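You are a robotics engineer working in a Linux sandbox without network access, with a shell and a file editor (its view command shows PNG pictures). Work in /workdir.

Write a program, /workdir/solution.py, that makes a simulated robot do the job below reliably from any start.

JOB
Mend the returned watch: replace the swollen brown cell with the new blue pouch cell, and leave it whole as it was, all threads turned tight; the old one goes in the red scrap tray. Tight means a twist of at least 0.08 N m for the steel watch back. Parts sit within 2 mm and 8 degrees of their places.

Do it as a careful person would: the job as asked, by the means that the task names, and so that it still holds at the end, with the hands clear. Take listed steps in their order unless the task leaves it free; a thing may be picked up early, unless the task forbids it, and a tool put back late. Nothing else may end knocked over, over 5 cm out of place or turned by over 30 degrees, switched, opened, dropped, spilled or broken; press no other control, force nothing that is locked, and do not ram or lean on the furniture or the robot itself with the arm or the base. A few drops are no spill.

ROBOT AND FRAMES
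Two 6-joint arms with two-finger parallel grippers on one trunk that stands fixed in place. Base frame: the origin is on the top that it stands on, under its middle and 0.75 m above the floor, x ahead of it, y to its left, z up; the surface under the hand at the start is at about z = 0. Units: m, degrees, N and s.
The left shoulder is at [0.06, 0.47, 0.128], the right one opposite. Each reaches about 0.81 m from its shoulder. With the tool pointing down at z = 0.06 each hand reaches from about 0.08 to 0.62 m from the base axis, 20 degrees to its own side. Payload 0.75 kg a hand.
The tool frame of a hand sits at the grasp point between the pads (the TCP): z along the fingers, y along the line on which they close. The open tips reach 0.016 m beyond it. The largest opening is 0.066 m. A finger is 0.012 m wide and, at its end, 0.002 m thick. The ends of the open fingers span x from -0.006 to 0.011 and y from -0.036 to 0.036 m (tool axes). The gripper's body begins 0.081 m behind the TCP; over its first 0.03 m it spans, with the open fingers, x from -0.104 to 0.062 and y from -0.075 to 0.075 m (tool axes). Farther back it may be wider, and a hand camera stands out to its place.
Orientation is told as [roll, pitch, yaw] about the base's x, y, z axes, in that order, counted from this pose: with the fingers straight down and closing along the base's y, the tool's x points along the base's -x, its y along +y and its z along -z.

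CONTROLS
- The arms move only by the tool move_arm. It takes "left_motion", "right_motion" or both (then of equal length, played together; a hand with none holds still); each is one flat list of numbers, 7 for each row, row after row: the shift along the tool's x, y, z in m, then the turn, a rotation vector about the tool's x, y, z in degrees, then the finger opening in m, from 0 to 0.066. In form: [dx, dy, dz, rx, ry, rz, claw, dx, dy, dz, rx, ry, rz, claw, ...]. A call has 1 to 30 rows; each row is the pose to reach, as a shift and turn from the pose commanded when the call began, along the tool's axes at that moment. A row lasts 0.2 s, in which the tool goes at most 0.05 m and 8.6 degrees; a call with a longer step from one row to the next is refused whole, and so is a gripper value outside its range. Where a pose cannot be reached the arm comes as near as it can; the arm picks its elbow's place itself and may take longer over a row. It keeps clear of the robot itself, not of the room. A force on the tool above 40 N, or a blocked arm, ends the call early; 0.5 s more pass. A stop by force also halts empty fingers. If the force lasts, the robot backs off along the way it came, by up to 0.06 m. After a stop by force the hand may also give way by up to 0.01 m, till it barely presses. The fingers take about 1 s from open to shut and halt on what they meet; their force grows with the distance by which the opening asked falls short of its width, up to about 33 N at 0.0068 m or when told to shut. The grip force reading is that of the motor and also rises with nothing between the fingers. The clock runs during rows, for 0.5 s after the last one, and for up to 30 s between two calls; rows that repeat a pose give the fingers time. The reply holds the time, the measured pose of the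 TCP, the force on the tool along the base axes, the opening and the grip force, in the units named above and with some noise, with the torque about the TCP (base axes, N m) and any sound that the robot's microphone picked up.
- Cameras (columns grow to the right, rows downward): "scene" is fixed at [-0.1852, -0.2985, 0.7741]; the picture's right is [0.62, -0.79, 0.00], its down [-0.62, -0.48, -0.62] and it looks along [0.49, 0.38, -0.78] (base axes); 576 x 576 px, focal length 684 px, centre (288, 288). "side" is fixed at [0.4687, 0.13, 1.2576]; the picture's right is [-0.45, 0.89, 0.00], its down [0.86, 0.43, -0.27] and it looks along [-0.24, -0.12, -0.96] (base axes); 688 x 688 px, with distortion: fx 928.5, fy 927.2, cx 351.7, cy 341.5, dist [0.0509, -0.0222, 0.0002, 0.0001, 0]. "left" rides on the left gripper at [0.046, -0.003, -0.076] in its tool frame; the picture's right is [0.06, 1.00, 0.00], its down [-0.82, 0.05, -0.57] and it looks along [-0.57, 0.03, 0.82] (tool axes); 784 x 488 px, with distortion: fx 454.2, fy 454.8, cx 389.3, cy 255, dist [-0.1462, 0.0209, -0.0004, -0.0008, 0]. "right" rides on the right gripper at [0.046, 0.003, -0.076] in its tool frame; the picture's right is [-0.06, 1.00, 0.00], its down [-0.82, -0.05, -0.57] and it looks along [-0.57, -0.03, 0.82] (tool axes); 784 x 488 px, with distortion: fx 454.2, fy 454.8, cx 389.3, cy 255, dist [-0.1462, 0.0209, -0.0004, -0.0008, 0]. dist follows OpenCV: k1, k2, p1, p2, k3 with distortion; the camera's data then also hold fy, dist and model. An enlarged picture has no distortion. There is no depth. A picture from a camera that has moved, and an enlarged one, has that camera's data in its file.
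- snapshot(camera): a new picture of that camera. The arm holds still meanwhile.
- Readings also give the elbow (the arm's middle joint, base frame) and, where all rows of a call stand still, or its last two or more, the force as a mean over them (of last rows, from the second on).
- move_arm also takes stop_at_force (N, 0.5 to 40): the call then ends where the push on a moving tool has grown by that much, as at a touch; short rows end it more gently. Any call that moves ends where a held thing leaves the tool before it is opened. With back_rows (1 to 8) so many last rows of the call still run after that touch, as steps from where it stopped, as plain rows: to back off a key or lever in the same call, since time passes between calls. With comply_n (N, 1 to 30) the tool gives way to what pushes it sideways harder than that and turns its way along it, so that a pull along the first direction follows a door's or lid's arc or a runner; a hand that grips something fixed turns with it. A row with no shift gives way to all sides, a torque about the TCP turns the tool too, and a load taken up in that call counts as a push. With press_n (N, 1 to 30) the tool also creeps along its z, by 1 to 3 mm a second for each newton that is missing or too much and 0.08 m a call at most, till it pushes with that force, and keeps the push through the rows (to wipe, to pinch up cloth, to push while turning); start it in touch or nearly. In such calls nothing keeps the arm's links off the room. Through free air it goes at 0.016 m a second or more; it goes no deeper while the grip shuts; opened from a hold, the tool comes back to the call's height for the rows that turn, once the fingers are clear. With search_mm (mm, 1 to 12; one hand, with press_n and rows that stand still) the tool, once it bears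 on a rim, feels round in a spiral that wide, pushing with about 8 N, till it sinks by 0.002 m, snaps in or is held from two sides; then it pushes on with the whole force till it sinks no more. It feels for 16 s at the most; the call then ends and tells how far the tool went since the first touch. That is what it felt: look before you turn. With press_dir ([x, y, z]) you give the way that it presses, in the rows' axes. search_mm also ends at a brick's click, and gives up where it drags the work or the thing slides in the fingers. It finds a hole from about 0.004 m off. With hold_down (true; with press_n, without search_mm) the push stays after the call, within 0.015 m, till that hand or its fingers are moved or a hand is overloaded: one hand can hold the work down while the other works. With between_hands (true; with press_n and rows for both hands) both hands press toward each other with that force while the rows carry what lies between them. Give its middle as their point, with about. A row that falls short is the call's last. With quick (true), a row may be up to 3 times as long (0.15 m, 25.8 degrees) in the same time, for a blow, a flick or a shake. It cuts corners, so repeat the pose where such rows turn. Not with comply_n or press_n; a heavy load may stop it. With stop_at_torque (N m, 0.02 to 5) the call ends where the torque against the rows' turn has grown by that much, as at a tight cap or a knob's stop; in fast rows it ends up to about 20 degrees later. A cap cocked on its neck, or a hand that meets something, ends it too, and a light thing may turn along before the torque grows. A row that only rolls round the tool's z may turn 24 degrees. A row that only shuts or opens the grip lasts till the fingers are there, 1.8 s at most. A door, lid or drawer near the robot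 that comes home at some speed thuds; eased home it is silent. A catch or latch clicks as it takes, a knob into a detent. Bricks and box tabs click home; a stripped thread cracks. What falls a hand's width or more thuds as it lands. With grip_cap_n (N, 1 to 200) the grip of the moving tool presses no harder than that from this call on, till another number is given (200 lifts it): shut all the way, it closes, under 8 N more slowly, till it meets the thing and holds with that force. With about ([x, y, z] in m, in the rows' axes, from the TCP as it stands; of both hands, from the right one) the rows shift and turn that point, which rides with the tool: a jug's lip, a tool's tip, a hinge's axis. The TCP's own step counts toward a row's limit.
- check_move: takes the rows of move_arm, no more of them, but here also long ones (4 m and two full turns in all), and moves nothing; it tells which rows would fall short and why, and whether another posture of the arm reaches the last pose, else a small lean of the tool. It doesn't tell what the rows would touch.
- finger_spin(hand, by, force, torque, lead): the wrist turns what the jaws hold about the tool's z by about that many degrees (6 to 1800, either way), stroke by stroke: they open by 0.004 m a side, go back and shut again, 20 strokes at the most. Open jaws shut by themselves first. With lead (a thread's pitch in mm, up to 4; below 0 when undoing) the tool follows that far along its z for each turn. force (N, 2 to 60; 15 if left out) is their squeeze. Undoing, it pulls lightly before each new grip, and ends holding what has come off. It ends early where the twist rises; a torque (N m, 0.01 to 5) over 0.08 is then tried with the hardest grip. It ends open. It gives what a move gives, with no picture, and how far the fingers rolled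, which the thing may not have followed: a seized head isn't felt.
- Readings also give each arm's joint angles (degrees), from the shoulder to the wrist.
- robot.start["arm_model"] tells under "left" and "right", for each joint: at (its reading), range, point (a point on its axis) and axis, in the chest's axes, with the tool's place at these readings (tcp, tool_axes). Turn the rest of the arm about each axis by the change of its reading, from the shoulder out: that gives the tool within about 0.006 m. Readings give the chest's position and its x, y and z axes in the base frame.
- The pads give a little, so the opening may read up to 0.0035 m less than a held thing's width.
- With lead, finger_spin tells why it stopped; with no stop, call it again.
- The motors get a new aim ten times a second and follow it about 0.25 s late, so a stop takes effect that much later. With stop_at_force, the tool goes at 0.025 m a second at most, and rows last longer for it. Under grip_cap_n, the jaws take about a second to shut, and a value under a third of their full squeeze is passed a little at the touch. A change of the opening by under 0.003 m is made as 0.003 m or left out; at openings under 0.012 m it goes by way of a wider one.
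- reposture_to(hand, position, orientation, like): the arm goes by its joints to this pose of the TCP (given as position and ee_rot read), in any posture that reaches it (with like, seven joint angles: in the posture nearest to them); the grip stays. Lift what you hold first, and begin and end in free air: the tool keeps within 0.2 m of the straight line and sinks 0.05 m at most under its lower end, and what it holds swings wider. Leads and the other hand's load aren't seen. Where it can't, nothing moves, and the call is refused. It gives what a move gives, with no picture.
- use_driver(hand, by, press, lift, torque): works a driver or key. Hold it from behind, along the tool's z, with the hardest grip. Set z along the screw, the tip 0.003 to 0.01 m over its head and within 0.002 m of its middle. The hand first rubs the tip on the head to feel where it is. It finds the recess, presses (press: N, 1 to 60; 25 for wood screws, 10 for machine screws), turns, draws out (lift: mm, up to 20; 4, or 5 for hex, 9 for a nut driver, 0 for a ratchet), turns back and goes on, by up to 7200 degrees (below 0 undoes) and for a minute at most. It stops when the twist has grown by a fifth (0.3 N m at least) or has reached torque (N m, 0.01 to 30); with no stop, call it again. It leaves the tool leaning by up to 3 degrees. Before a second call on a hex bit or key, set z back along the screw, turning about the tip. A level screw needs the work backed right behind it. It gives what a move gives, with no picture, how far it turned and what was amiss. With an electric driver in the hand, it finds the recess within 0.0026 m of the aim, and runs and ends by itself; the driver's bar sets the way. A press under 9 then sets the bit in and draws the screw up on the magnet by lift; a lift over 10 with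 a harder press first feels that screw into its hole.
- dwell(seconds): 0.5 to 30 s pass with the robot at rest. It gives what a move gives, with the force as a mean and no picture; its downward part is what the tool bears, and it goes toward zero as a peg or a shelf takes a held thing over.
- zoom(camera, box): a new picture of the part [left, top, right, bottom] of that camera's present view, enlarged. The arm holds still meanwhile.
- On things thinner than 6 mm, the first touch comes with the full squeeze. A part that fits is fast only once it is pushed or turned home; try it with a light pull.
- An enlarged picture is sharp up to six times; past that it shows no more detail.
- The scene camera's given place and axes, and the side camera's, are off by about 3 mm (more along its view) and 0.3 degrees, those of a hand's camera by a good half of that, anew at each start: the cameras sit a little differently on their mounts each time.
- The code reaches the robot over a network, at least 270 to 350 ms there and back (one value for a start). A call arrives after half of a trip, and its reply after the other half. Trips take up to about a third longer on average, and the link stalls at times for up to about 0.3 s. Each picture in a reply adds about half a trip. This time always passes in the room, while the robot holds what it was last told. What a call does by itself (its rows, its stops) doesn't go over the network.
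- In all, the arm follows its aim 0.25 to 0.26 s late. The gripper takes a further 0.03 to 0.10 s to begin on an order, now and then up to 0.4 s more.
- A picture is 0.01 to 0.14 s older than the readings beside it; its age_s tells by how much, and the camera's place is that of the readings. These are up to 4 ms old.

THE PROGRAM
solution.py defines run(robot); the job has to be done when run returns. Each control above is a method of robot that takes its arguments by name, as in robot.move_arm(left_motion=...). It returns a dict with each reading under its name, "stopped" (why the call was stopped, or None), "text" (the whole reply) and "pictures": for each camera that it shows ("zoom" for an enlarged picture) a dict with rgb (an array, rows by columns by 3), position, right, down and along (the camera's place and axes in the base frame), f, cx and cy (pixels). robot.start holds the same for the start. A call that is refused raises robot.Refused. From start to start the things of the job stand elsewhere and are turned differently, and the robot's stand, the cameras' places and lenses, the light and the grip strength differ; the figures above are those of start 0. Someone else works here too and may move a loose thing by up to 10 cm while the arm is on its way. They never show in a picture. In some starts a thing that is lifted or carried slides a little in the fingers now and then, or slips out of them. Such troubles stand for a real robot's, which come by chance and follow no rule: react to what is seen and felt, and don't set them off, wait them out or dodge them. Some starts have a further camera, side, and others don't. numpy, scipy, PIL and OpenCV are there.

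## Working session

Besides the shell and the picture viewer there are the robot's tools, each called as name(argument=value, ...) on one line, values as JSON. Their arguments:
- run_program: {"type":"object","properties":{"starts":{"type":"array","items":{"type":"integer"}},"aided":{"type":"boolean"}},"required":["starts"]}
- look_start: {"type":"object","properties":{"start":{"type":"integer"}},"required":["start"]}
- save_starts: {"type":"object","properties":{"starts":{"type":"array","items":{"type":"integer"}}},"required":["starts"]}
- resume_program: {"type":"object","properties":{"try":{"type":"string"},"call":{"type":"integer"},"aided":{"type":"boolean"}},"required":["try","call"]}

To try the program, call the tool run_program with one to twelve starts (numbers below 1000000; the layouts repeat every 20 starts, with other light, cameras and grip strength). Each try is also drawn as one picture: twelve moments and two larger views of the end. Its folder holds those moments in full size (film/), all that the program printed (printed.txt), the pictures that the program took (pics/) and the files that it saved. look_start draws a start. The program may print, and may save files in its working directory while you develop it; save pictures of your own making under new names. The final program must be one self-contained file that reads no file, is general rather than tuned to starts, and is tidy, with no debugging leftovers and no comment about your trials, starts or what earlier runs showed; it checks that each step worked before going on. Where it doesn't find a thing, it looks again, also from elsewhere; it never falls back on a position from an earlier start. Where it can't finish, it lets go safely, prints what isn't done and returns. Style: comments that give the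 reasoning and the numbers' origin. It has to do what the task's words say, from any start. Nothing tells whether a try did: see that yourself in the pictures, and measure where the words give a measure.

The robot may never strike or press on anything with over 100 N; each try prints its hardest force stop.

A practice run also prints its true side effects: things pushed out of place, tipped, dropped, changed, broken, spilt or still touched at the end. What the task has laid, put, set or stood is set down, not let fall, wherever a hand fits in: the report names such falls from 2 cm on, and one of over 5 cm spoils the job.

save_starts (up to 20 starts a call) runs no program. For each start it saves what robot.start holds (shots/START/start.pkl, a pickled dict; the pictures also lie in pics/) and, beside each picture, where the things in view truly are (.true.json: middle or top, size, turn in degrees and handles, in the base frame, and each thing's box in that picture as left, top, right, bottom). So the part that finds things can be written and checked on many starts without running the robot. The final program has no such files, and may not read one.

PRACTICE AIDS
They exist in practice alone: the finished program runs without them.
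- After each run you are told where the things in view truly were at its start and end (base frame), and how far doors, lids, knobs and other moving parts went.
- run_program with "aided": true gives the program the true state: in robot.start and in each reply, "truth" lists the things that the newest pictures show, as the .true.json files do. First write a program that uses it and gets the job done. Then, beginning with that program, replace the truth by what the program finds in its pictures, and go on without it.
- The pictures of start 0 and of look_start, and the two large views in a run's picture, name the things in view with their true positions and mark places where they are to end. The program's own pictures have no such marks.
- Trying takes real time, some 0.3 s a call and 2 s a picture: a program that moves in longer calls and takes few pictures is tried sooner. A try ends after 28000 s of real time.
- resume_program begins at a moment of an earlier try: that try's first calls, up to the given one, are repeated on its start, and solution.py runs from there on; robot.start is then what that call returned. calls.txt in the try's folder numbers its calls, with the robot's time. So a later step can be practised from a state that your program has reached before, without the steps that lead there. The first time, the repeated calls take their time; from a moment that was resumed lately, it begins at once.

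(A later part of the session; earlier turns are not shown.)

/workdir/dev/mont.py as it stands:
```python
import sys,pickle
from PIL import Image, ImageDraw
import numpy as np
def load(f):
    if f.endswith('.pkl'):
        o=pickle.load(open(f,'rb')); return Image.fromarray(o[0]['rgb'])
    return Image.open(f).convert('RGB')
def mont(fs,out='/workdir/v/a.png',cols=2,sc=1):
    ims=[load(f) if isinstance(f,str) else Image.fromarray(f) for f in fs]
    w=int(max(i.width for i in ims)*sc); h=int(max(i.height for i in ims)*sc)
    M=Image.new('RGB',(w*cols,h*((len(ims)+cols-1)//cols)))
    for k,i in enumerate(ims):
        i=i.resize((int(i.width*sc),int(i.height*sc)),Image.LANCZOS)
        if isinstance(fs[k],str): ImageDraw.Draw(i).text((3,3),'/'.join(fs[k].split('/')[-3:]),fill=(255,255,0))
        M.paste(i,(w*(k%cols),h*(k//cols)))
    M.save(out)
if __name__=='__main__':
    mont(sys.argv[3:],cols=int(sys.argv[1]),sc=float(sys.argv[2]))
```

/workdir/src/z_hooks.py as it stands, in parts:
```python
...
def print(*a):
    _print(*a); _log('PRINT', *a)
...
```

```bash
        self.sight(hand, self.rest, view, 5)
        guesses = [inv(view.pose) @ self.rest.T @ flat(x, 0, RIB) for x in (-56, 0, 56)]
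        fit = locate(view, self.new.model, guesses, 35, self.new.turns(), (3, 3, 1, 2, 2, 6), 4)[0]
        if fit.share > 0.62 and fit.weakest > 0.25:
            self.new.lies(self.rest, view.pose @ fit.X)
        else:
            self.new.local, self.new.lost = self.rest.T, True

    def read_label(self, hand):
        """Name the new cell's ends so that its print will read as the leaflet shows it: of the
        two lines of white print on the blue label, the longer one lies toward -y."""
        view = hand.picture(self.new.T[:3, 3], 20)
        T = self.spot(view, self.new, 5)
        if T is not None:
            ends = np.array([(s * x, y, 5) for s in (1, -1) for x in np.linspace(3.6, 5.2, 9)
                             for y in np.linspace(-3.4, -1.0, 9)])
            whiteness = []
            for turn in 0, 180:
                u, v = view.pixels(apply(inv(view.pose) @ T @ flat(yaw=turn), ends)).round().astype(int).T
                whiteness.append(view.planes[LIGHT][v, u].mean())
            self.new.lies(self.new.on, T @ flat(yaw=180 * np.argmax(whiteness)))

    # -------- carrying

    def park(self, hand):
        """Out beside its own shoulder, clear of the bench, the cameras and the other hand."""
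        hand.cross(tips_at(280, hand.shoulder[1], 0, 0), 200)

    def use(self, hand):
        if self.working not in (None, hand):
            self.park(self.working)
        self.working = hand
        return hand

    def grip_on(self, part, yaw, pitch=0.0):
        """The tool's pose in the part's frame.  A pitched fingertip, 10 mm wide, hangs lower.
        The back is held on the wrist's own axis, so that a roll turns it in its thread."""
        grip = tips_at(0, 0, part.tips + 5 * np.sin(np.radians(pitch)), yaw, pitch)
        return grip @ flat(TIP[0]) if part is self.back else grip

    def choose(self, part, goals):
        """A hand and a grip that reach both the part and one of the goals; pitching the hand
        outward lengthens its reach by 35 mm for each 10 degrees."""
        for pitch, hand, yaw in itertools.product((0, 10, 20), (self.right, self.left), part.yaws):
            grip = self.grip_on(part, yaw, pitch)
            if hand.reaches(part.T @ grip) and any(hand.reaches(goal @ grip) for goal in goals):
                return hand, grip
        raise Stuck(f'no hand reaches the {part.name} and its place')

    def straddle(self, hand, part, grip):
        """Bring the open fingers round the part."""
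        def goal(lift=0.0):
            T = part.T
            if tilt_of(T) < 4:  # it lies level; less than that is the fit's own error
                T = flat(*T[:3, 3], yaw_of(T))
            return above(T @ grip, lift)

        hand.cross(goal())
        hand.grip(part.opening)
        if part.on:
            self.arrive(hand, part.on)
        hand.go(goal(14), ROUGH, 2)
        self.look(hand, part.on, part)
        hand.go(goal(6), ROUGH)
        self.look(hand, part.on, part)
        hand.go(goal(), tries=5)

    def clasp(self, hand, part):
        hand.grip(0, part.force)
        if abs(hand.opening - part.width + 1) > 3:  # the pads give, so it reads up to 3.5 less
            hand.grip(part.opening)
            raise Trouble(f'the fingers have missed the {part.name}')
        part.lies(hand, part.T)
        hand.held = part

    def pull(self, hand, lifts):
        """Lift what is held.  The arm is a spring of about 1.1 N/mm, so a part that sits tight
        is pulled the harder the higher the lift.  Tells whether it came."""
        start = hand.T
        for lift in lifts:
            hand.move(above(start, lift), 20, free=False)
            if hand.T[2, 3] > start[2, 3] + 4:
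                return True
        return False

    def take(self, part, goals):
        if part.lost:
            self.find_part(part)
        hand, grip = self.choose(part, goals)
        site = part.on
        self.straddle(self.use(hand), part, grip)
        if part is self.new:
            self.read_label(hand)
        self.clasp(hand, part)
        if not self.pull(hand, (10, 18, 26, 33)):
            part.lies(site, part.T)
            hand.release(part.opening)
            raise Trouble(f'the {part.name} does not come')
        return hand

    def lower(self, hand, part, site, spot, exact):
        """Bring the held part down to just over a spot of the site."""
        def goal(lift):
            return above(site.T @ spot, lift) @ inv(part.local)

        hand.cross(goal(0))
        self.arrive(hand, site)
        hand.go(goal(part.catch + 6), ROUGH, 3)
        self.look(hand, site, part)
        for _ in range(4 if exact else 0):
            hand.go(goal(part.catch + 1.2))
            self.look(hand, site, part)
            if (np.abs(gap(hand.T, goal(part.catch + 1.2))) < 1.5 * FINE * (1, 1, 2, 1, 1, 1)).all():
                break
        return goal

    def put(self, hand, part, site, spot):
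        exact = site is self.watch
        goal = self.lower(hand, part, site, spot, exact)
        # The clip perches 1.35 mm over its seat until it is pressed.
        lift = 0.2 + (1.35 if exact and part is self.clip else 0)
        hand.go(goal(lift), FINE if exact else ROUGH, 3, free=False)
        part.lies(site, part.T)
        hand.release(part.opening)
        hand.move(above(hand.T, 10), 20)
        self.look(hand, site, part)

    def sits(self, part, site, spot):
        if part.on is not site:
            return False
        off = gap(spot, part.local)
        turned = abs(wrapped(off[5], part.period)) if part.period else 0
        if site is not self.watch:
            return norm(off[:2]) < (25 if site is self.tray else 4) and tilt_of(part.T) < 8
        perch = 1.35 if part is self.clip else 0
        return norm(off[:2]) < 1.2 and off[2] < 0.9 + perch and turned < 4 and tilt_of(part.T) < 3.5

    def bring(self, part, site, spots):
        """Move a part to one of the spots of a site."""
        hand = part.on if isinstance(part.on, Hand) else self.take(part, [site.T @ s for s in spots])
        spot = min(spots, key=lambda s: (not hand.reaches(site.T @ s @ inv(part.local)),
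                                         abs(heading(site.T @ s @ inv(part.local)) - heading(hand.T))))
        self.put(hand, part, site, spot)
        if not self.sits(part, site, spot):
            raise Trouble(f'the {part.name} does not sit right')

    def lay_aside(self, part):
        """Onto free ribs of the rest: the back over two, the coil on one, and the clip astride
        one, its bridge being 5 mm over its feet."""
        others = [p.local[:2, 3] for p in self.parts if p.on is self.rest and p is not part]
        places = [(x, y) for x in (0, 56, -56) for y in (22, -22)]
        if part is self.back:
            places = [(56, 0), (-56, 0), (0, 0)]
        x, y = next(p for p in places if all(norm(p - other) > 40 for other in others))
        z, yaw = (RIB - 5, 90) if part is self.clip else (RIB, 0)
        self.bring(part, self.rest, [flat(x, y, z, yaw + turn) for turn in (0, 180)])

    # -------- the steps

    def survey(self):
        for hand in self.left, self.right:
            self.park(hand)
            hand.find_fingers()
        self.find_site(self.use(self.left), self.tray)
        self.find_site(self.use(self.right), self.rest)
        self.find_new_cell(self.right)
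        self.find_site(self.right, self.watch)
        for part in self.old, self.clip, self.coil, self.back:
            part.on, part.local = self.watch, part.seat
        self.watch.model = holder_model(shut=False)

    def over_back(self, yaw):
        return flat(*self.watch.T[:2, 3], self.back.seat[2, 3]) @ self.grip_on(self.back, yaw)

    def unscrew(self):
        hand, back = self.use(self.right), self.back
        if back.on is not self.watch:
            return
        self.straddle(hand, back, self.grip_on(back, STROKE[0] - yaw_of(back.T)))
        self.shut_height = self.shut_height or back.local[2, 3]
        for stroke in range(12):
            hand.go(self.over_back(STROKE[0]), FINE * (2, 2, 2, 1, 1, 4))
            hand.grip(0, 200 if stroke == 0 else back.force)
            hand.roll(STROKE[1] - STROKE[0], 8)
            if stroke >= 4:  # the thread is a turn and a half long
                back.lies(hand, flat(*back.T[:3, 3], heading(hand.T) - back.yaws[0]))
                hand.held = back
                if self.pull(hand, (8,)):
                    return
                back.lies(self.watch, back.T)
            hand.release(back.opening)
            hand.roll(STROKE[0] - STROKE[1], 8)
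        raise Stuck('the back does not come off')

    def press_clip(self):
        """Two fingertips, one on each side of the peg, push ever harder till it is home."""
        hand, clip = self.use(self.right), self.clip
        for depth in 10, 16, 22, 28, 28:
            if clip.local[2, 3] < clip.seat[2, 3] + 0.65:
                return
            bridge = flat(*clip.T[:3, 3], yaw_of(clip.T)) @ tips_at(0, 0, 6.42, 90)
            hand.grip(16)
            hand.go(above(bridge, 4), ROUGH)
            hand.go(above(bridge, 1.5))
            hand.move(above(bridge, -depth), 20, free=False)
            hand.send([hand.slack()])
            hand.move(above(bridge, 6), 20)
            hand.grip(clip.opening)
            self.look(hand, self.watch, clip)
        raise Trouble('the clip does not go home')

    def twist(self, hand):
        """The torque against turning clockwise, as a mean of three readings."""
        readings = []
        for _ in range(3):
            hand.send([hand.aim])
            readings.append(hand.value('ft_torque')[2])
        return np.mean(readings)

    def screw_on(self):
        back = self.back
        start = flat(z=20.9, yaw=STROKE[1] - back.yaws[0] - yaw_of(self.watch.T))
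        hand = back.on if isinstance(back.on, Hand) else self.take(back, [self.watch.T @ start])
        goal = self.lower(hand, back, self.watch, start, True)
        hand.go(goal(1), FINE, 2, free=False)
        hand.move(goal(-2.5), 10, free=False)
        back.lies(self.watch, self.watch.T @ back.seat)
        hand.held = None
        for stroke in range(9):
            stopped = hand.roll(STROKE[0] - STROKE[1], 4.2, stop_at_torque=0.12)
            hand.release(back.opening)
            if stopped:
                break
            hand.roll(STROKE[1] - STROKE[0], 8)
            hand.go(self.over_back(STROKE[1]), FINE * (2, 2, 2, 1, 1, 4))
            hand.grip(0, back.force)
        hand.release(back.opening)
        self.look(hand, self.watch, back)
        if abs(back.local[2, 3] - self.shut_height) > 0.5:
            raise Stuck('the back does not go down its thread')

    def tighten(self):
        hand, back = self.right, self.back
        hand.go(self.over_back(heading(hand.T)) @ flat(-TIP[0]), FINE * (2, 2, 2, 1, 1, 4))
        hand.grip(0, 200)
        for _ in range(25):
            hand.send([hand.aim @ flat(TIP[0], yaw=0.8) @ flat(-TIP[0])] * 2)
            twist = self.twist(hand)
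            if twist > 0.22:
                break
        hand.claw = back.opening
        hand.send([hand.aim])
        if twist <= 0.22:
            raise Trouble('the back does not get tight')
        print(f'the back is tight at {twist:.2f} N m')

    def steps(self):
        watch, tray = self.watch, self.tray
        return [
            ('find the watch, the rest and the tray', self.survey),
            ('unscrew the back', self.unscrew),
            ('lay the back aside', lambda: self.lay_aside(self.back)),
            ('take out the coil', lambda: self.lay_aside(self.coil)),
            ('take out the clip', lambda: self.lay_aside(self.clip)),
            ('put the swollen cell in the tray',
             lambda: self.bring(self.old, tray, [flat(z=TRAY_FLOOR + 1, yaw=a) for a in (0, 90, 180, 270)])),
            ('put in the new cell', lambda: self.bring(self.new, watch, [self.new.seat])),
            ('put back the clip', lambda: self.bring(self.clip, watch, [self.clip.seat])),
            ('press the clip home', self.press_clip),
            ('put back the coil', lambda: self.bring(self.coil, watch, [self.coil.seat])),
            ('screw on the back', self.screw_on),
            ('tighten the back', self.tighten)]

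    def mend(self):
        steps = self.steps()
        try:
            while steps:
                for _ in range(6):
                    try:
                        steps[0][1]()
                        break
                    except Trouble as why:
                        print(f'{steps[0][0]}: {why}')
                else:
                    raise Stuck('six tries have failed')
                steps.pop(0)
        except Stuck as why:
            print(f'Giving up: {why}.  Not done: {"; ".join(name for name, _ in steps)}.')
        else:
            print('The watch is mended.')
        if self.working:
            self.working.release(OPEN)
            self.working.cross(self.working.T, 120)


def run(robot):
    Job(robot).mend()
E
cat > src/z_hooks.py <<'E'


# ======== development hooks
import pickle, time, sys, functools, traceback, os
np.set_printoptions(precision=2, suppress=True, linewidth=200)
_LOG = None; _JOB = None; _N = [0]; _REC = []
def _log(*a):
    t = _JOB.link.readings['clock'] if _JOB else 0
    _LOG.write('%6.1f ' % t + ' '.join(str(x) for x in a) + '\n'); _LOG.flush()
_print = print
def print(*a):
    _print(*a); _log('PRINT', *a)
def _wrap(cls, name, before=None, after=None):
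    f = getattr(cls, name)
    @functools.wraps(f)
    def g(self, *a, **k):
        if before: before(self, *a, **k)
        r = f(self, *a, **k)
        if after: after(self, r, *a, **k)
        return r
    setattr(cls, name, g)
def _nm(a): return [getattr(x, 'name', getattr(x, 'side', None)) for x in a if hasattr(x, 'name') or hasattr(x, 'side')]
def _p(T): return '%s %s' % (T[:3, 3], turn_of(T))
_NAMES = {}
_locate = locate
def locate(view, model, guesses, reach, turns, doubt, tries=2):
    t0 = time.process_time(); fits = _locate(view, model, guesses, reach, turns, doubt, tries); f = fits[0]
    name = next((t.name for t in [_JOB.watch, _JOB.rest, _JOB.tray] + _JOB.parts if t.model is model), 'other')
    g = guesses[len(guesses) // 2]
    _log('   fit', 'pic%d' % getattr(view, 'n', -1), name, 'r%g share %.2f n%d weak %.2f' % (reach, f.share, f.count, f.weakest), 'off', gap(np.eye(4), inv(g) @ f.X), 'next %.2f' % (fits[1].share if len(fits) > 1 else 0), '%.1fs' % (time.process_time() - t0))
    im = getattr(view, 'im', None)
    if im is None: im = view.im = view.rgb.copy()
    for u in model.seen(view, f.X)[1]: cv2.circle(im, tuple((u * 16).astype(int)), 20, (0, 255, 0) if f.share > .62 else (255, 0, 255), -1, cv2.LINE_AA, 4)
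    cv2.imwrite('o%03d.jpg' % getattr(view, 'n', 0), im[..., ::-1], [1, 80])
    return fits
def _pic(self, v, *a):
    _N[0] += 1; v.n = _N[0]
_wrap(Link, 'picture', after=_pic)
def _hpic(self, v, *a):
    pickle.dump(dict(jpg=cv2.imencode('.jpg', v.rgb, [1, 95])[1], focal=v.focal, centre=v.centre, dist=v.dist, pose=v.pose, mount=self.mount, opening=self.opening, things={t.name: t.T for t in [_JOB.watch, _JOB.rest, _JOB.tray] + _JOB.parts if t.local is not None}), open('v%03d.pkl' % v.n, 'wb'))
_wrap(Hand, 'picture', after=_hpic)
def _call(self, r, control, **k):
    if control == 'move_arm':
        s = 'left' if 'left_motion' in k else 'right'
        ex = ' | '.join(l for l in r['text'].split('\n') if not l.startswith(('left_', 'right_', 'chest', 'clock')) and l.strip())
        if ex and (r['stopped'] or 'ound' in ex or 'short' in ex): _log('   TEXT', ex[:200])
_wrap(Link, 'call', after=_call)
def _sent(self, r, *a, **k):
    q = self.joints(); _REC.append(dict(t=self.link.readings['clock'], side=self.side, q=q, lead=self.chain.inverse(self.aim, q) - q, J=self.chain.forward(q)[1], F=self.value('contact_force'), M=self.value('ft_torque'), fr=self.friction.copy(), w=self.opening))
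_wrap(Arm, 'send', after=_sent)
def _b(self, *a, **k): self._n0 = len(_REC)
_wrap(Hand, 'go', _b, lambda self, r, goal, *a, **k: _log('  go', len(_REC) - self._n0, 'err', gap(goal, self.T), 'tipz %.1f' % apply(self.T, TIP)[2], 'F', self.value('contact_force')))
_wrap(Hand, 'move', None, lambda self, r, goal, *a, **k: _log('  move', self.side[0], self.T[:3, 3].round(), 'err', gap(goal, self.T)[:3], 'F', self.value('contact_force'), 'sag', self.friction[:3, 0], self.friction[:3, 1]))
_wrap(Hand, 'grip', None, lambda self, r, *a, **k: _log('  grip', a, 'w %.1f f %.1f' % (self.opening, self.value('grasp_force'))))
_wrap(Hand, 'roll', None, lambda self, r, *a, **k: _log('  roll', a, 'head %.0f w %.1f' % (heading(self.T), self.opening), self.value('contact_force'), self.value('ft_torque')))
_wrap(Job, 'look', None, lambda self, r, hand, site, part: _log('  look', part.name, 'in site', _p(inv(site.T) @ part.T) if site else _p(part.T), 'in hand ' + _p(DOWN @ pose(-TIP) @ part.local) if part.on is hand else ''))
_wrap(Job, 'twist', None, lambda self, r, hand: _log('  twist %.3f' % r))
for _n in 'survey unscrew take put press_clip screw_on tighten find_site find_part park'.split():
    _wrap(Job, _n, (lambda n: lambda self, *a, **k: _log(n.upper(), *_nm(a), 'real %.0f' % (time.time() - _T0)))(_n))
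def run(robot):
    global _LOG, _JOB, _T0
    _T0 = time.time(); _LOG = open('log.txt', 'w')
    _JOB = Job(robot)
    try: _JOB.mend()
    except Exception: _log(traceback.format_exc()); raise
    finally: pickle.dump(_REC, open('rec.pkl', 'wb')); _log('END real %.0f' % (time.time() - _T0))
E
cat > build.sh <<'E'
#!/bin/bash
# ./build.sh [dev|final] [extra hook file]
cd /workdir; cat src/[a-e]_*.py > dev/prog.py; cat src/[a-c]_*.py > dev/pv.py
if [ "$1" = final ]; then cp dev/prog.py solution.py; else cat dev/prog.py src/z_hooks.py $2 > solution.py; fi
python3 -m py_compile solution.py && wc -l dev/prog.py
E
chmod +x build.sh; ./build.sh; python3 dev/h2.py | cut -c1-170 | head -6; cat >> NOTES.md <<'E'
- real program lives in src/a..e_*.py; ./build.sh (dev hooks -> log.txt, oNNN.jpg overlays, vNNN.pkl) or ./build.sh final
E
```

```text
1203 dev/prog.py
art14/*_old0 anchor 0.86 211 [ 0.05  0.03 -0.04  0.02 -0.16 -0.03] part 0.56 45 w0.19 [-0.07 -0.15 -0.23  0.4   0.63 -0.03] 0.07s
rt14/*_old45 anchor 0.92 214 [-0.04 -0.07  0.09 -0.14 -0.02  0.07] part 0.61 49 w0.54 [ 0.52 -0.35  1.11 -0.45  1.24  0.32] 0.07s
rt14/*_old90 anchor 0.91 212 [-0.   -0.01 -0.03 -0.   -0.05  0.17] part 0.66 53 w0.65 [ 0.52  0.04  0.78 -0.31  1.85  0.99] 0.06s
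t14/*_old-45 anchor 0.90 217 [ 0.05 -0.02  0.11  0.02 -0.07  0.01] part 0.54 43 w0.27 [-0.11 -0.38  1.    0.74 -0.72  0.32] 0.06s
t14/*_old-90 anchor 0.90 207 [-0.01  0.01  0.01  0.02  0.05  0.2 ] part 0.59 47 w0.50 [-0.07  0.01  0.66  0.49 -0.71  1.06] 0.06s
art14/*clip0 anchor 0.84 174 [-0.32  0.08 -0.07  0.1  -0.16  0.01] part 0.89 91 w0.65 [-0.08 -0.02  0.08  0.49  0.52  0.25] 0.07s
```

run_program(starts=[14])

```text
start 14: the program ran to its end; ended at 289 s after 152 calls; force stops 2, the hardest at 62 N; side effects: none; picture: runs/024_start14/film.png
truly, at the start (base frame, m): blue pouch cell middle [0.134, -0.18, 0.015], turned -98.0 degrees; round watch case middle [0.27, -0.02, 0.019], turned -90.0 degrees; steel watch back middle [0.27, -0.02, 0.026], turned -90.0 degrees; red scrap tray top [0.2, 0.158, 0.004], turned -68.0 degrees; red scrap tray middle [0.2, 0.158, 0.013], turned -68.0 degrees; repair leaflet middle [0.517, -0.111, 0.133], turned -101.0 degrees; small blue parts rest middle [0.149, -0.238, 0.006], turned -98.0 degrees
truly, at the end (base frame, m): blue pouch cell middle [0.134, -0.18, 0.015], turned -98.0 degrees; round watch case middle [0.314, -0.022, 0.014], turned -162.0 degrees; steel watch back middle [0.317, -0.023, 0.022], turned 156.0 degrees; red scrap tray top [0.2, 0.158, 0.004], turned -68.0 degrees; red scrap tray middle [0.2, 0.158, 0.013], turned -68.0 degrees; repair leaflet middle [0.517, -0.111, 0.133], turned -101.0 degrees; small blue parts rest middle [0.149, -0.238, 0.006], turned -98.0 degrees
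unscrew the back: the right hand was stopped: stopped in row 12 (right hand): the force on the tool passed its limit at 60 N (the readings are from after the stop); the commanded pose is now the measured one
unscrew the back: the right hand was stopped: stopped in row 11 (right hand): the force on the tool passed its limit at 62 N (the readings are from after the stop); the commanded pose is now the measured one
unscrew the back: the back is not where it should be
Giving up: the back is not to be seen.  Not done: lay the back aside; take out the coil; take out the clip; put the swollen cell in the tray; put in the new cell; put back the clip; press the clip home; put back the coil; screw on the back; tighten the back.
```

```bash
cd /workdir; cut -c1-215 runs/024_start14/log.txt
```

```text
   0.0 SURVEY real 0
   0.0 PARK left real 0
  13.7   move l [282. 470. 215.] err [-0.9  0.2 -0.8] F [10.1, -1.5, 1.0] sag [ 1.04  0.55 -0.58] [0.2  1.06 0.49]
  13.7    fit pic1 other r6 share 0.99 n107 weak 0.94 off [-1.47  3.4   0.23  0.05  0.   -0.11] next 0.00 0.0s
  13.7 PARK right real 9
  23.8   move r [ 283. -470.  266.] err [0.   0.1  0.07] F [9.2, 1.4, 5.2] sag [ 0.64  0.41 -0.26] [0.2  1.01 0.49]
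  25.8   move r [ 282. -470.  215.] err [-0.6 -0.1 -0.7] F [8.9, -0.9, 4.9] sag [ 0.75  0.32 -0.27] [0.21 1.01 0.49]
  25.8    fit pic2 other r6 share 1.00 n108 weak 1.00 off [-2.36  1.75  2.63  0.06 -0.01 -0.05] next 1.00 0.1s
  25.8 FIND_SITE left scrap tray real 17
  25.8    fit pic3 scrap tray r100 share 1.00 n112 weak 1.00 off [-79.76 458.28   2.17   0.02   0.1  -68.17] next 0.46 1.0s
  25.8    fit pic4 scrap tray r100 share 1.00 n112 weak 1.00 off [-79.7  454.86  -0.56  -0.06  -0.   -67.71] next 0.51 1.0s
  40.0   move l [185. 189. 214.] err [-1.6   0.33 -1.  ] F [-3.4, 9.6, -5.6] sag [-0.14  0.31 -0.3 ] [0.17 0.86 0.44]
  43.8   move l [188. 188. 136.] err [ 1.8  -0.07  0.3 ] F [-0.4, -0.5, 5.8] sag [-0.15  0.2  -0.19] [0.18 0.86 0.46]
  43.8    fit pic5 scrap tray r50 share 1.00 n73 weak 1.00 off [ -7.5  -12.88   1.14  -4.46   1.27   2.44] next 1.00 0.1s
  43.8 PARK left real 30
  49.5   move l [189. 189. 216.] err [ 0.9   0.3  -0.52] F [1.4, -1.5, -7.4] sag [-0.06  0.18 -0.2 ] [0.18 0.88 0.46]
  60.2   move l [283. 470. 215.] err [-0.1  0.  -1.1] F [-6.8, -0.6, -4.4] sag [ 0.88  0.07 -0.29] [0.18 0.8  0.45]
  60.2 FIND_SITE right parts rest real 38
  60.2    fit pic6 parts rest r100 share 0.93 n564 weak 0.25 off [-131.92   61.32    2.04   -0.02   -0.11  -97.79] next 0.61 1.3s
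  60.2    fit pic7 parts rest r100 share 0.99 n596 weak 0.79 off [-127.54   59.84    0.6    -0.03   -0.09  -97.41] next 0.61 1.2s
  72.2   move r [ 141. -270.  215.] err [ 0.55  0.68 -0.71] F [-1.3, -8.8, -5.2] sag [-0.52  0.21 -0.2 ] [0.2  0.71 0.47]
  75.9   move r [ 141. -271.  136.] err [ 0.75 -0.62 -0.1 ] F [-0.7, 2.1, 6.6] sag [-0.51  0.2  -0.25] [0.2  0.71 0.46]
  75.9    fit pic8 parts rest r50 share 0.91 n429 weak 0.32 off [12.78 10.34 -2.84  1.25 -3.06 -3.2 ] next 0.91 0.2s
  75.9    fit pic9 parts rest r5 share 0.92 n433 weak 0.29 off [-0.13 -0.02 -0.58  0.01  0.21  0.07] next 0.00 0.0s
  75.9    fit pic9 new cell r35 share 1.00 n100 weak 1.00 off [ -56.26  -22.04   -0.17   -0.44    0.02 -180.  ] next 1.00 1.2s
  75.9 FIND_SITE right watch real 53
  75.9    fit pic10 watch r100 share 1.00 n343 weak 1.00 off [-10.32 280.09  -0.16   0.     0.05 -89.86] next 0.58 1.8s
  75.9    fit pic11 watch r100 share 0.84 n236 weak 0.21 off [ -8.16 278.81  -0.98  -0.12  -0.06 -89.51] next 0.46 1.6s
  92.2   move r [257. -51. 135.] err [ 1.55 -0.98 -0.62] F [-7.1, -15.7, -3.9] sag [ 0.03 -0.12 -0.16] [0.2  0.71 0.46]
  92.2    fit pic12 watch r50 share 0.92 n314 weak 0.30 off [ 8.06  8.5   0.08 -0.06  0.01 -3.04] next 0.92 0.1s
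  92.2 UNSCREW real 67
  99.1   move r [277. -27. 135.] err [-1.14  0.86 -0.52] F [-7.2, -14.0, -3.5] sag [-0.01 -0.39  0.25] [0.2  0.71 0.46]
 102.9   move r [278. -28.  61.] err [-0.64 -0.44  0.48] F [1.6, 3.3, 4.6] sag [-0.01 -0.35  0.18] [0.2  0.71 0.45]
 105.4   grip (58,) w 58.1 f 0.1
 105.4    fit pic13 watch r70 share 0.92 n155 weak 0.78 off [-0.4  -2.12  0.02  0.19 -0.23  0.18] next 0.92 0.1s
 108.0   go 1 err [ 0.15  0.01  0.26  0.09 -0.14 -0.04] tipz 39.7 F [2.7, 3.6, 5.0]
 108.0    fit pic14 watch r5 share 0.91 n179 weak 0.78 off [ 0.17 -0.07 -0.12  0.02  0.02 -0.06] next 0.00 0.0s
 108.0    fit pic14 back r7 share 1.00 n67 weak 1.00 off [-0.01 -0.09  0.29 -0.47  0.35  0.  ] next 0.00 0.0s
 108.0   look back in site [-0.01 -0.09 19.59] [-0.47  0.35  0.  ] 
 112.2   go 2 err [-0.16 -0.22 -0.92  0.16 -0.16 -0.07] tipz 30.8 F [0.4, -1.1, 0.5]
 112.2    fit pic15 watch r5 share 0.91 n170 weak 0.82 off [ 0.04  0.06  0.24 -0.06  0.01  0.03] next 0.00 0.0s
 112.2    fit pic15 back r7 share 1.00 n67 weak 1.00 off [-0.02 -0.05  0.   -0.03  0.05 -0.  ] next 0.00 0.0s
 112.2   look back in site [-0.02 -0.14 19.59] [-0.5  0.4 -0. ] 
 119.1   go 4 err [ 0.08 -0.28 -0.07 -0.11 -0.07 -0.1 ] tipz 25.6 F [0.3, -4.1, 1.6]
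 119.1   go 0 err [-0.06 -0.26  0.23 -0.11 -0.07  0.04] tipz 25.6 F [0.3, -4.1, 1.6]
 122.0   grip (0, 200) w 44.5 f 26.6
 126.1   roll (120.0, 8) head 90 w 44.5 [-4.1, -6.5, -0.1] [0.4, -0.11, -0.05]
 128.4   grip (58,) w 57.4 f 0.0
 132.5   roll (-120.0, 8) head -30 w 57.4 [-4.1, -8.0, -0.7] [0.3, -0.12, 0.01]
 132.5   go 0 err [-0.16  0.34  0.33 -0.16 -0.16  0.14] tipz 25.7 F [-4.1, -8.0, -0.7]
 135.6   grip (0, 20) w 44.8 f 16.0
 139.9   roll (120.0, 8) head 90 w 44.8 [-4.0, -8.1, 1.1] [0.34, -0.11, -0.09]
 142.3   grip (58,) w 57.8 f 0.0
 146.4   roll (-120.0, 8) head -30 w 57.8 [1.4, 2.1, 2.1] [-0.31, 0.06, 0.06]
 156.8   go 7 err [-0.26  0.44 -0.47 -0.2  -0.01 -0.06] tipz 24.9 F [-0.1, 0.9, -0.2]
 160.1   grip (0, 20) w 44.8 f 16.0
 164.2   roll (120.0, 8) head 90 w 44.8 [-1.6, -3.7, 0.7] [0.37, -0.07, -0.03]
 166.6   grip (58,) w 57.8 f 0.0
 170.7   roll (-120.0, 8) head -30 w 57.8 [-0.4, 1.5, 1.4] [-0.3, 0.04, 0.04]
 173.7   go 2 err [ 0.34 -0.06 -0.17 -0.18  0.21 -0.05] tipz 25.2 F [-1.8, -5.0, -1.1]
 176.7   grip (0, 20) w 44.8 f 16.3
 180.8   roll (120.0, 8) head 90 w 44.8 [0.0, 1.0, 1.2] [0.21, -0.12, -0.07]
 183.2   grip (58,) w 57.8 f 0.1
 187.3   roll (-120.0, 8) head -30 w 57.8 [1.4, 2.4, 1.0] [-0.03, 0.1, 0.03]
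 191.8   go 3 err [-0.06 -0.36  0.53 -0.54  0.19 -0.16] tipz 25.9 F [-0.6, -4.4, -1.1]
 195.1   grip (0, 20) w 44.8 f 16.4
 199.2   roll (120.0, 8) head 90 w 44.8 [0.2, 0.3, 1.2] [-0.07, -0.09, -0.02]
 201.3   move r [276. -28.  46.] err [-0.2 -0.9 -4.8] F [-1.4, -2.4, -5.4] sag [-0.01 -0.28  0.14] [0.2  0.71 0.42]
 203.7   grip (58,) w 57.8 f 0.1
 207.8   roll (-120.0, 8) head -30 w 57.8 [3.3, 4.2, 1.8] [-0.27, 0.22, -0.01]
 211.2   go 2 err [ 0.24  0.24 -0.47 -0.1   0.16 -0.05] tipz 24.9 F [2.1, 5.2, 0.1]
 213.9   grip (0, 20) w 44.8 f 17.0
 218.0   roll (120.0, 8) head 90 w 44.8 [-1.7, -3.4, 0.9] [0.08, 0.03, 0.0]
 220.1   move r [276. -28.  44.] err [-0.4 -1.  -4.7] F [0.9, -0.1, -5.5] sag [-0.04 -0.39  0.28] [0.2  0.75 0.42]
 222.5   grip (58,) w 57.8 f 0.0
 226.6   roll (-120.0, 8) head -30 w 57.8 [-2.6, -6.5, -1.3] [0.23, -0.16, 0.03]
 229.9   go 2 err [-0.56 -0.46 -0.37 -0.36  0.07  0.24] tipz 25.0 F [-5.0, -10.9, -4.5]
 233.2   grip (0, 20) w 44.1 f 15.7
 236.4    TEXT right joints allow a turn about the tool's z of: [150.0, -190.0] | stops so far: 1, the hardest at 60 N | stopped in row 12 (right hand): the force on the tool passed its limit at 60 N (the readings a
 236.4 PRINT unscrew the back: the right hand was stopped: stopped in row 12 (right hand): the force on the tool passed its limit at 60 N (the readings are from after the stop); the commanded pose is now the measure
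 236.4 UNSCREW real 194
 238.2   move r [263. -43.  58.] err [-0.1   1.2  -1.35] F [-0.1, -1.9, -6.8] sag [-0.04 -0.48  0.21] [0.2  0.78 0.42]
 244.0   move r [275. -29.  62.] err [0.01 0.51 1.73] F [-4.8, -9.7, -1.6] sag [-0.08 -0.42 -0.06] [0.2  0.78 0.42]
 246.8   grip (58,) w 58.1 f 0.0
 246.8    fit pic16 watch r70 share 0.91 n144 weak 0.77 off [-0.32  0.03 -0.18  0.02 -0.    0.  ] next 0.91 0.2s
 246.8   go 0 err [-0.01  0.48 -0.02 -0.03 -0.31 -0.17] tipz 46.2 F [0.8, 0.9, -1.5]
 246.8    fit pic17 watch r5 share 0.92 n164 weak 0.81 off [ 0.   -0.01 -0.   -0.01  0.05 -0.04] next 0.00 0.0s
 246.8    fit pic17 back r7 share 1.00 n67 weak 1.00 off [ 0.61  2.42 -4.72  1.17  0.68  0.  ] next 0.00 0.0s
 246.8   look back in site [-0.09 -0.27 21.37] [-0.27  1.14 92.58] 
 255.3   go 4 err [-0.4   0.17 -0.06  0.35  0.01 -0.01] tipz 33.4 F [-4.0, -9.1, -3.4]
 255.3    fit pic18 watch r5 share 0.91 n165 weak 0.79 off [-0.   -0.15 -0.14 -0.06 -0.05  0.03] next 0.00 0.0s
 255.3    fit pic18 back r7 share 1.00 n67 weak 1.00 off [ 0.11 -0.08 -0.21 -0.19 -0.34 -0.  ] next 0.00 0.0s
 255.3   look back in site [-0.02 -0.16 21.16] [-0.14  0.72 92.58] 
 260.9   go 3 err [-0.22 -0.21 -0.21  0.31 -0.01  0.06] tipz 27.1 F [-4.3, -10.0, -4.2]
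 262.4   go 1 err [ 0.42 -0.28  0.26  0.47 -0.33  0.15] tipz 25.7 F [3.7, 8.9, 2.8]
 265.6   grip (0, 200) w 43.7 f 26.8
 268.6    TEXT right joints allow a turn about the tool's z of: [140.0, -200.0] | stops so far: 2, the hardest at 62 N | stopped in row 11 (right hand): the force on the tool passed its limit at 62 N (the readings a
 268.6 PRINT unscrew the back: the right hand was stopped: stopped in row 11 (right hand): the force on the tool passed its limit at 62 N (the readings are from after the stop); the commanded pose is now the measure
 268.6 UNSCREW real 221
 270.4   move r [261. -41.  54.] err [-1.1  -1.7  -6.21] F [-0.5, -1.7, -7.6] sag [-0.06 -0.45 -0.01] [0.2  0.93 0.43]
 274.4   move r [276. -27.  61.] err [ 0.38 -0.01  1.36] F [-4.4, -10.0, 0.4] sag [-0.06 -0.44  0.21] [0.2  0.93 0.42]
 276.9   grip (58,) w 58.5 f 0.0
 276.9    fit pic19 watch r70 share 0.77 n143 weak 0.55 off [-0.05  0.13  0.22  0.14 -0.06 -0.  ] next 0.76 0.2s
 279.5   go 1 err [-0.1  -0.72  0.17  0.1   0.06 -0.05] tipz 41.4 F [0.7, 2.7, 3.6]
 279.5    fit pic20 watch r5 share 0.84 n167 weak 0.65 off [ 0.18  0.11 -0.14 -0.05  0.02 -0.03] next 0.00 0.0s
 279.5    fit pic20 back r7 share 0.12 n8 weak 0.12 off [ 6.35  1.26 -0.02  0.03  0.06 -0.  ] next 0.10 0.0s
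 279.5 PRINT unscrew the back: the back is not where it should be
 279.5 UNSCREW real 234
 279.5 TAKE back real 234
 279.5 FIND_PART back real 234
 279.5 PRINT Giving up: the back is not to be seen.  Not done: lay the back aside; take out the coil; take out the clip; put the swollen cell in the tray; put in the new cell; put back the clip; press the clip home;
 282.5   grip (66.0,) w 66.1 f 0.0
 287.4   move r [275. -28. 135.] err [-0.4   0.1  -1.53] F [-1.2, -1.7, -7.7] sag [-0.09 -0.53  0.04] [0.2  0.97 0.41]
 288.8   move r [275. -28. 136.] err [-0.2   0.1   0.27] F [7.3, 18.8, 3.1] sag [-0.1  -0.51  0.04] [0.2  0.97 0.41]
 288.8 END real 239
```

View /workdir/runs/024_start14/film.png

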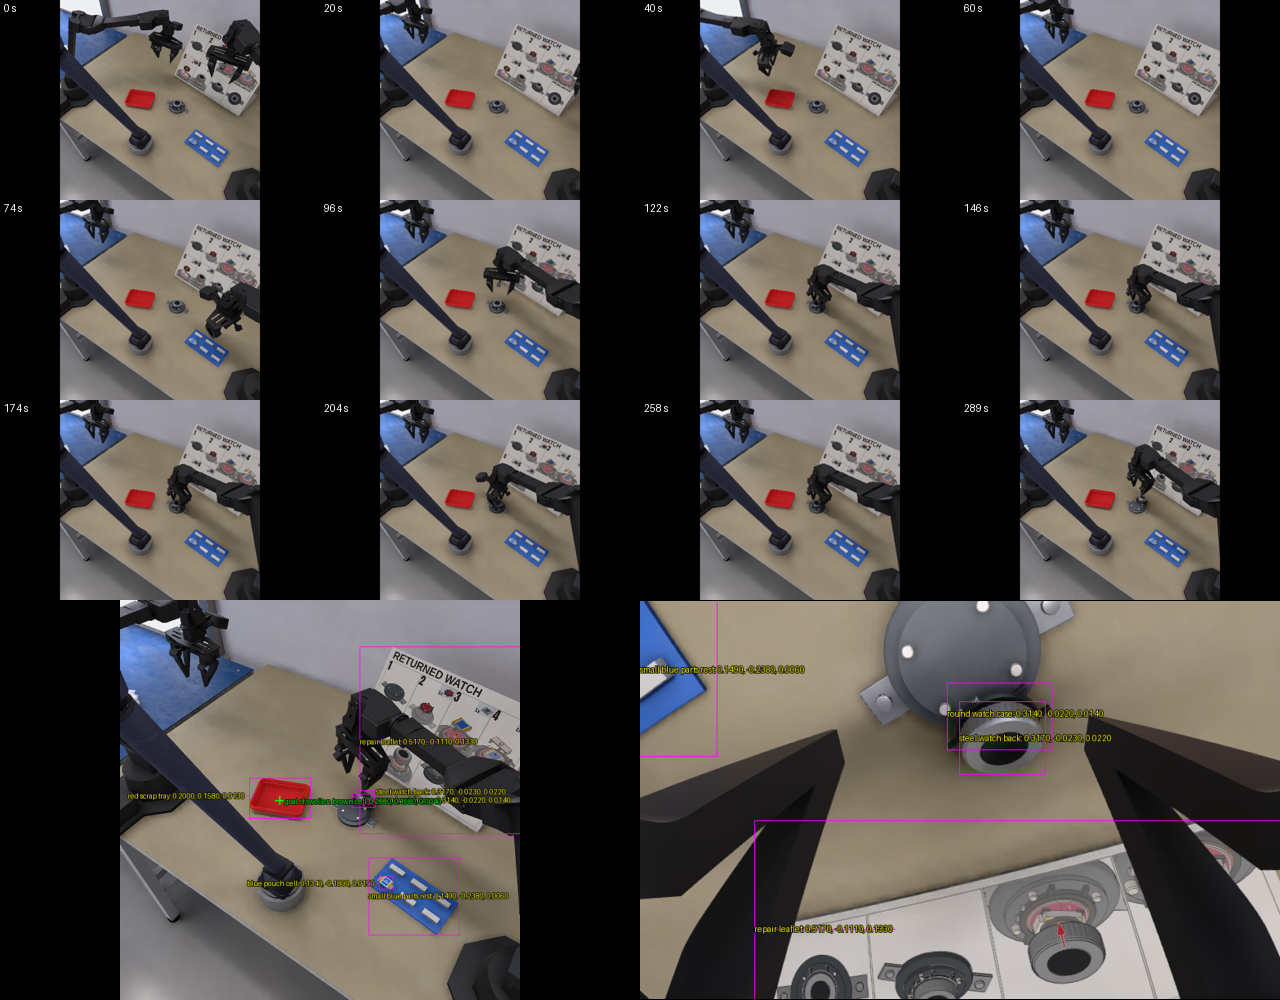

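```bash
cd /workdir; python3 dev/mont.py 2 0.9 runs/024_start14/o0{14,15,17,18}.jpg; python3 - <<'E'
import pickle,numpy as np
np.set_printoptions(precision=2,suppress=True,linewidth=200)
for r in pickle.load(open('runs/024_start14/rec.pkl','rb')):
    if 190<r['t']<241 or 259<r['t']<272: print(r['t'],r['q'],r['lead'],r['F'],r['M'],round(r['w'],1))
E
grep -n . runs/024_start14/calls.txt | sed -n '100,112p' | cut -c1-200
```

```text
190.3 [64.75 34.85 74.93 -2.09 73.3  95.42] [ 0.08 -0.23  0.05  0.12 -0.43  0.28] [-5.9, -10.8, -1.1] [0.15, -0.16, 0.04] 57.8
191.8 [64.87 34.9  74.8  -2.29 73.41 95.7 ] [ 0.16 -0.33  0.27  0.14 -0.66  0.03] [-0.6, -4.4, -1.1] [-0.15, 0.12, -0.04] 57.8
192.9 [64.88 34.91 74.78 -2.29 73.42 95.71] [-0.03 -0.29  0.16  0.21 -0.28 -0.1 ] [-0.4, -3.6, 0.3] [-0.12, 0.12, 0.0] 57.8
195.1 [64.95 34.89 74.72 -2.4  73.41 95.81] [-0.09 -0.26  0.21  0.32 -0.27 -0.2 ] [-3.7, -8.9, -0.6] [0.32, -0.06, -0.02] 44.8
199.2 [ 64.96  34.86  74.73  -2.45  73.36 -24.05] [-0.09 -0.22  0.18  0.31 -0.16 -0.3 ] [0.2, 0.3, 1.2] [-0.07, -0.09, -0.02] 44.8
201.3 [ 64.95  34.84  74.14  -2.47  74.5  -24.19] [-0.   -1.5  -0.34  0.25 -0.05 -0.21] [-1.4, -2.4, -5.4] [0.34, -0.08, -0.02] 44.8
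202.5 [ 64.99  34.83  74.18  -2.53  74.11 -24.13] [-0.05 -0.27  0.1   0.27  0.12 -0.14] [1.0, 3.5, 0.0] [0.17, -0.03, -0.01] 44.8
203.7 [ 64.96  34.79  74.26  -2.44  74.1  -24.18] [-0.02 -0.24  0.02  0.18  0.12 -0.09] [1.6, 0.6, 0.8] [0.15, 0.01, 0.01] 57.8
207.8 [64.97 34.8  74.26 -2.47 74.17 95.84] [-0.05 -0.26  0.05  0.28 -0.   -0.15] [3.3, 4.2, 1.8] [-0.27, 0.22, -0.01] 57.8
209.7 [64.94 34.81 75.12 -2.35 72.68 95.7 ] [-0.3  -1.19  0.84  0.49 -0.59 -0.46] [5.1, 11.3, 1.7] [-0.32, 0.01, -0.01] 57.8
211.2 [64.8  34.81 75.14 -2.13 72.73 95.49] [-0.17 -0.39  0.26  0.27 -0.01 -0.21] [2.1, 5.2, 0.1] [0.2, -0.03, -0.02] 57.8
212.3 [64.76 34.79 75.15 -2.14 72.74 95.45] [ 0.   -0.37  0.27  0.25 -0.28 -0.09] [-3.2, -7.3, -0.2] [0.29, -0.05, 0.01] 57.8
213.9 [64.76 34.77 75.24 -2.15 72.58 95.45] [ 0.   -0.34  0.18  0.26 -0.12 -0.09] [4.9, 10.3, 7.6] [-0.34, 0.19, 0.02] 44.8
218.0 [ 64.89  34.84  75.11  -2.19  72.67 -24.17] [-0.11 -0.41  0.29  0.24 -0.16 -0.43] [-1.7, -3.4, 0.9] [0.08, 0.03, 0.0] 44.8
220.1 [ 64.92  34.84  74.47  -2.25  73.93 -24.26] [-0.06 -1.69 -0.15  0.33 -0.18 -0.29] [0.9, -0.1, -5.5] [0.06, -0.03, 0.02] 44.8
221.2 [ 64.93  34.73  74.55  -2.3   73.83 -24.24] [-0.05 -0.29  0.2   0.3  -0.17 -0.16] [-1.6, -3.5, -0.8] [0.29, -0.03, -0.02] 44.8
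222.5 [ 64.9   34.76  74.47  -2.25  74.02 -24.29] [-0.02 -0.31  0.29  0.25 -0.36 -0.11] [-2.7, -7.6, -1.4] [0.26, -0.04, -0.05] 57.8
226.6 [64.91 34.8  74.41 -2.39 73.99 95.45] [-0.05 -0.37  0.36  0.45 -0.39  0.12] [-2.6, -6.5, -1.3] [0.23, -0.16, 0.03] 57.8
228.4 [64.73 34.73 75.55 -2.02 72.41 95.79] [-0.11 -1.26  0.56  0.2  -0.34 -0.18] [6.0, 12.8, 0.1] [-0.33, 0.08, 0.0] 57.8
229.9 [64.93 34.76 75.23 -2.33 72.91 95.39] [ 0.09 -0.46 -0.23  0.09 -0.21 -0.22] [-5.0, -10.9, -4.5] [0.33, -0.06, -0.06] 57.8
231.0 [64.92 34.72 75.26 -2.54 72.84 95.55] [-0.03 -0.4   0.19  0.41 -0.21 -0.31] [3.2, 3.9, 0.3] [-0.22, 0.18, -0.01] 57.8
233.2 [64.98 34.76 75.18 -2.45 72.78 95.57] [-0.09 -0.44  0.27  0.32 -0.15 -0.34] [-1.7, -4.6, -0.8] [0.25, -0.05, -0.01] 44.1
236.4 [65.29 34.19 76.48 -1.83 77.05 17.64] [0. 0. 0. 0. 0. 0.] [-1.5, -4.7, 3.6] [0.09, -0.07, 0.0] 26.2
238.2 [65.23 33.07 74.99 -1.5  79.44 17.15] [ 0.02 -1.34 -0.22 -0.11  0.25  0.05] [-0.1, -1.9, -6.8] [0.22, -0.12, 0.0] 0.0
259.5 [64.85 34.27 75.81 -2.08 72.1  95.42] [-0.04 -0.15  0.39 -0.04  0.18  0.18] [0.4, 5.5, 2.0] [-0.18, -0.02, 0.0] 58.1
260.9 [64.85 34.32 75.63 -2.07 72.32 95.41] [ 0.16 -0.17 -0.37 -0.38  0.39  0.25] [-4.3, -10.0, -4.2] [0.25, -0.18, 0.01] 58.1
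262.4 [64.85 34.28 76.   -2.32 71.72 95.41] [-0.04 -0.07  0.38 -0.18  0.19 -0.03] [3.7, 8.9, 2.8] [-0.27, 0.17, 0.01] 58.1
263.6 [64.86 34.26 76.05 -2.31 71.78 95.41] [-0.06 -0.09 -0.07 -0.11  0.27 -0.04] [-2.2, -2.0, 0.4] [-0.23, 0.04, -0.01] 58.1
265.6 [64.85 34.24 76.07 -2.32 71.69 95.51] [-0.06 -0.07 -0.09 -0.1   0.36 -0.13] [-2.1, -3.8, 0.0] [0.12, -0.17, 0.02] 43.7
268.6 [65.38 34.03 76.71 -1.2  75.58 28.22] [0. 0. 0. 0. 0. 0.] [1.6, 1.7, 2.4] [0.0, 0.13, 0.0] 32.7
270.4 [65.46 33.54 75.18 -1.29 78.68 28.21] [-0.13 -1.68 -0.42  0.    0.18 -0.27] [-0.5, -1.7, -7.6] [0.3, -0.12, -0.02] 31.5
100:100 191.8 s move_arm
101:101 192.9 s move_arm
102:102 195.1 s move_arm
103:103 199.2 s move_arm
104:104 201.3 s move_arm
105:105 202.5 s move_arm
106:106 203.7 s move_arm
107:107 207.8 s move_arm
108:108 209.7 s move_arm
109:109 211.2 s move_arm
110:110 212.3 s move_arm
111:111 213.9 s move_arm
112:112 218.0 s move_arm
```

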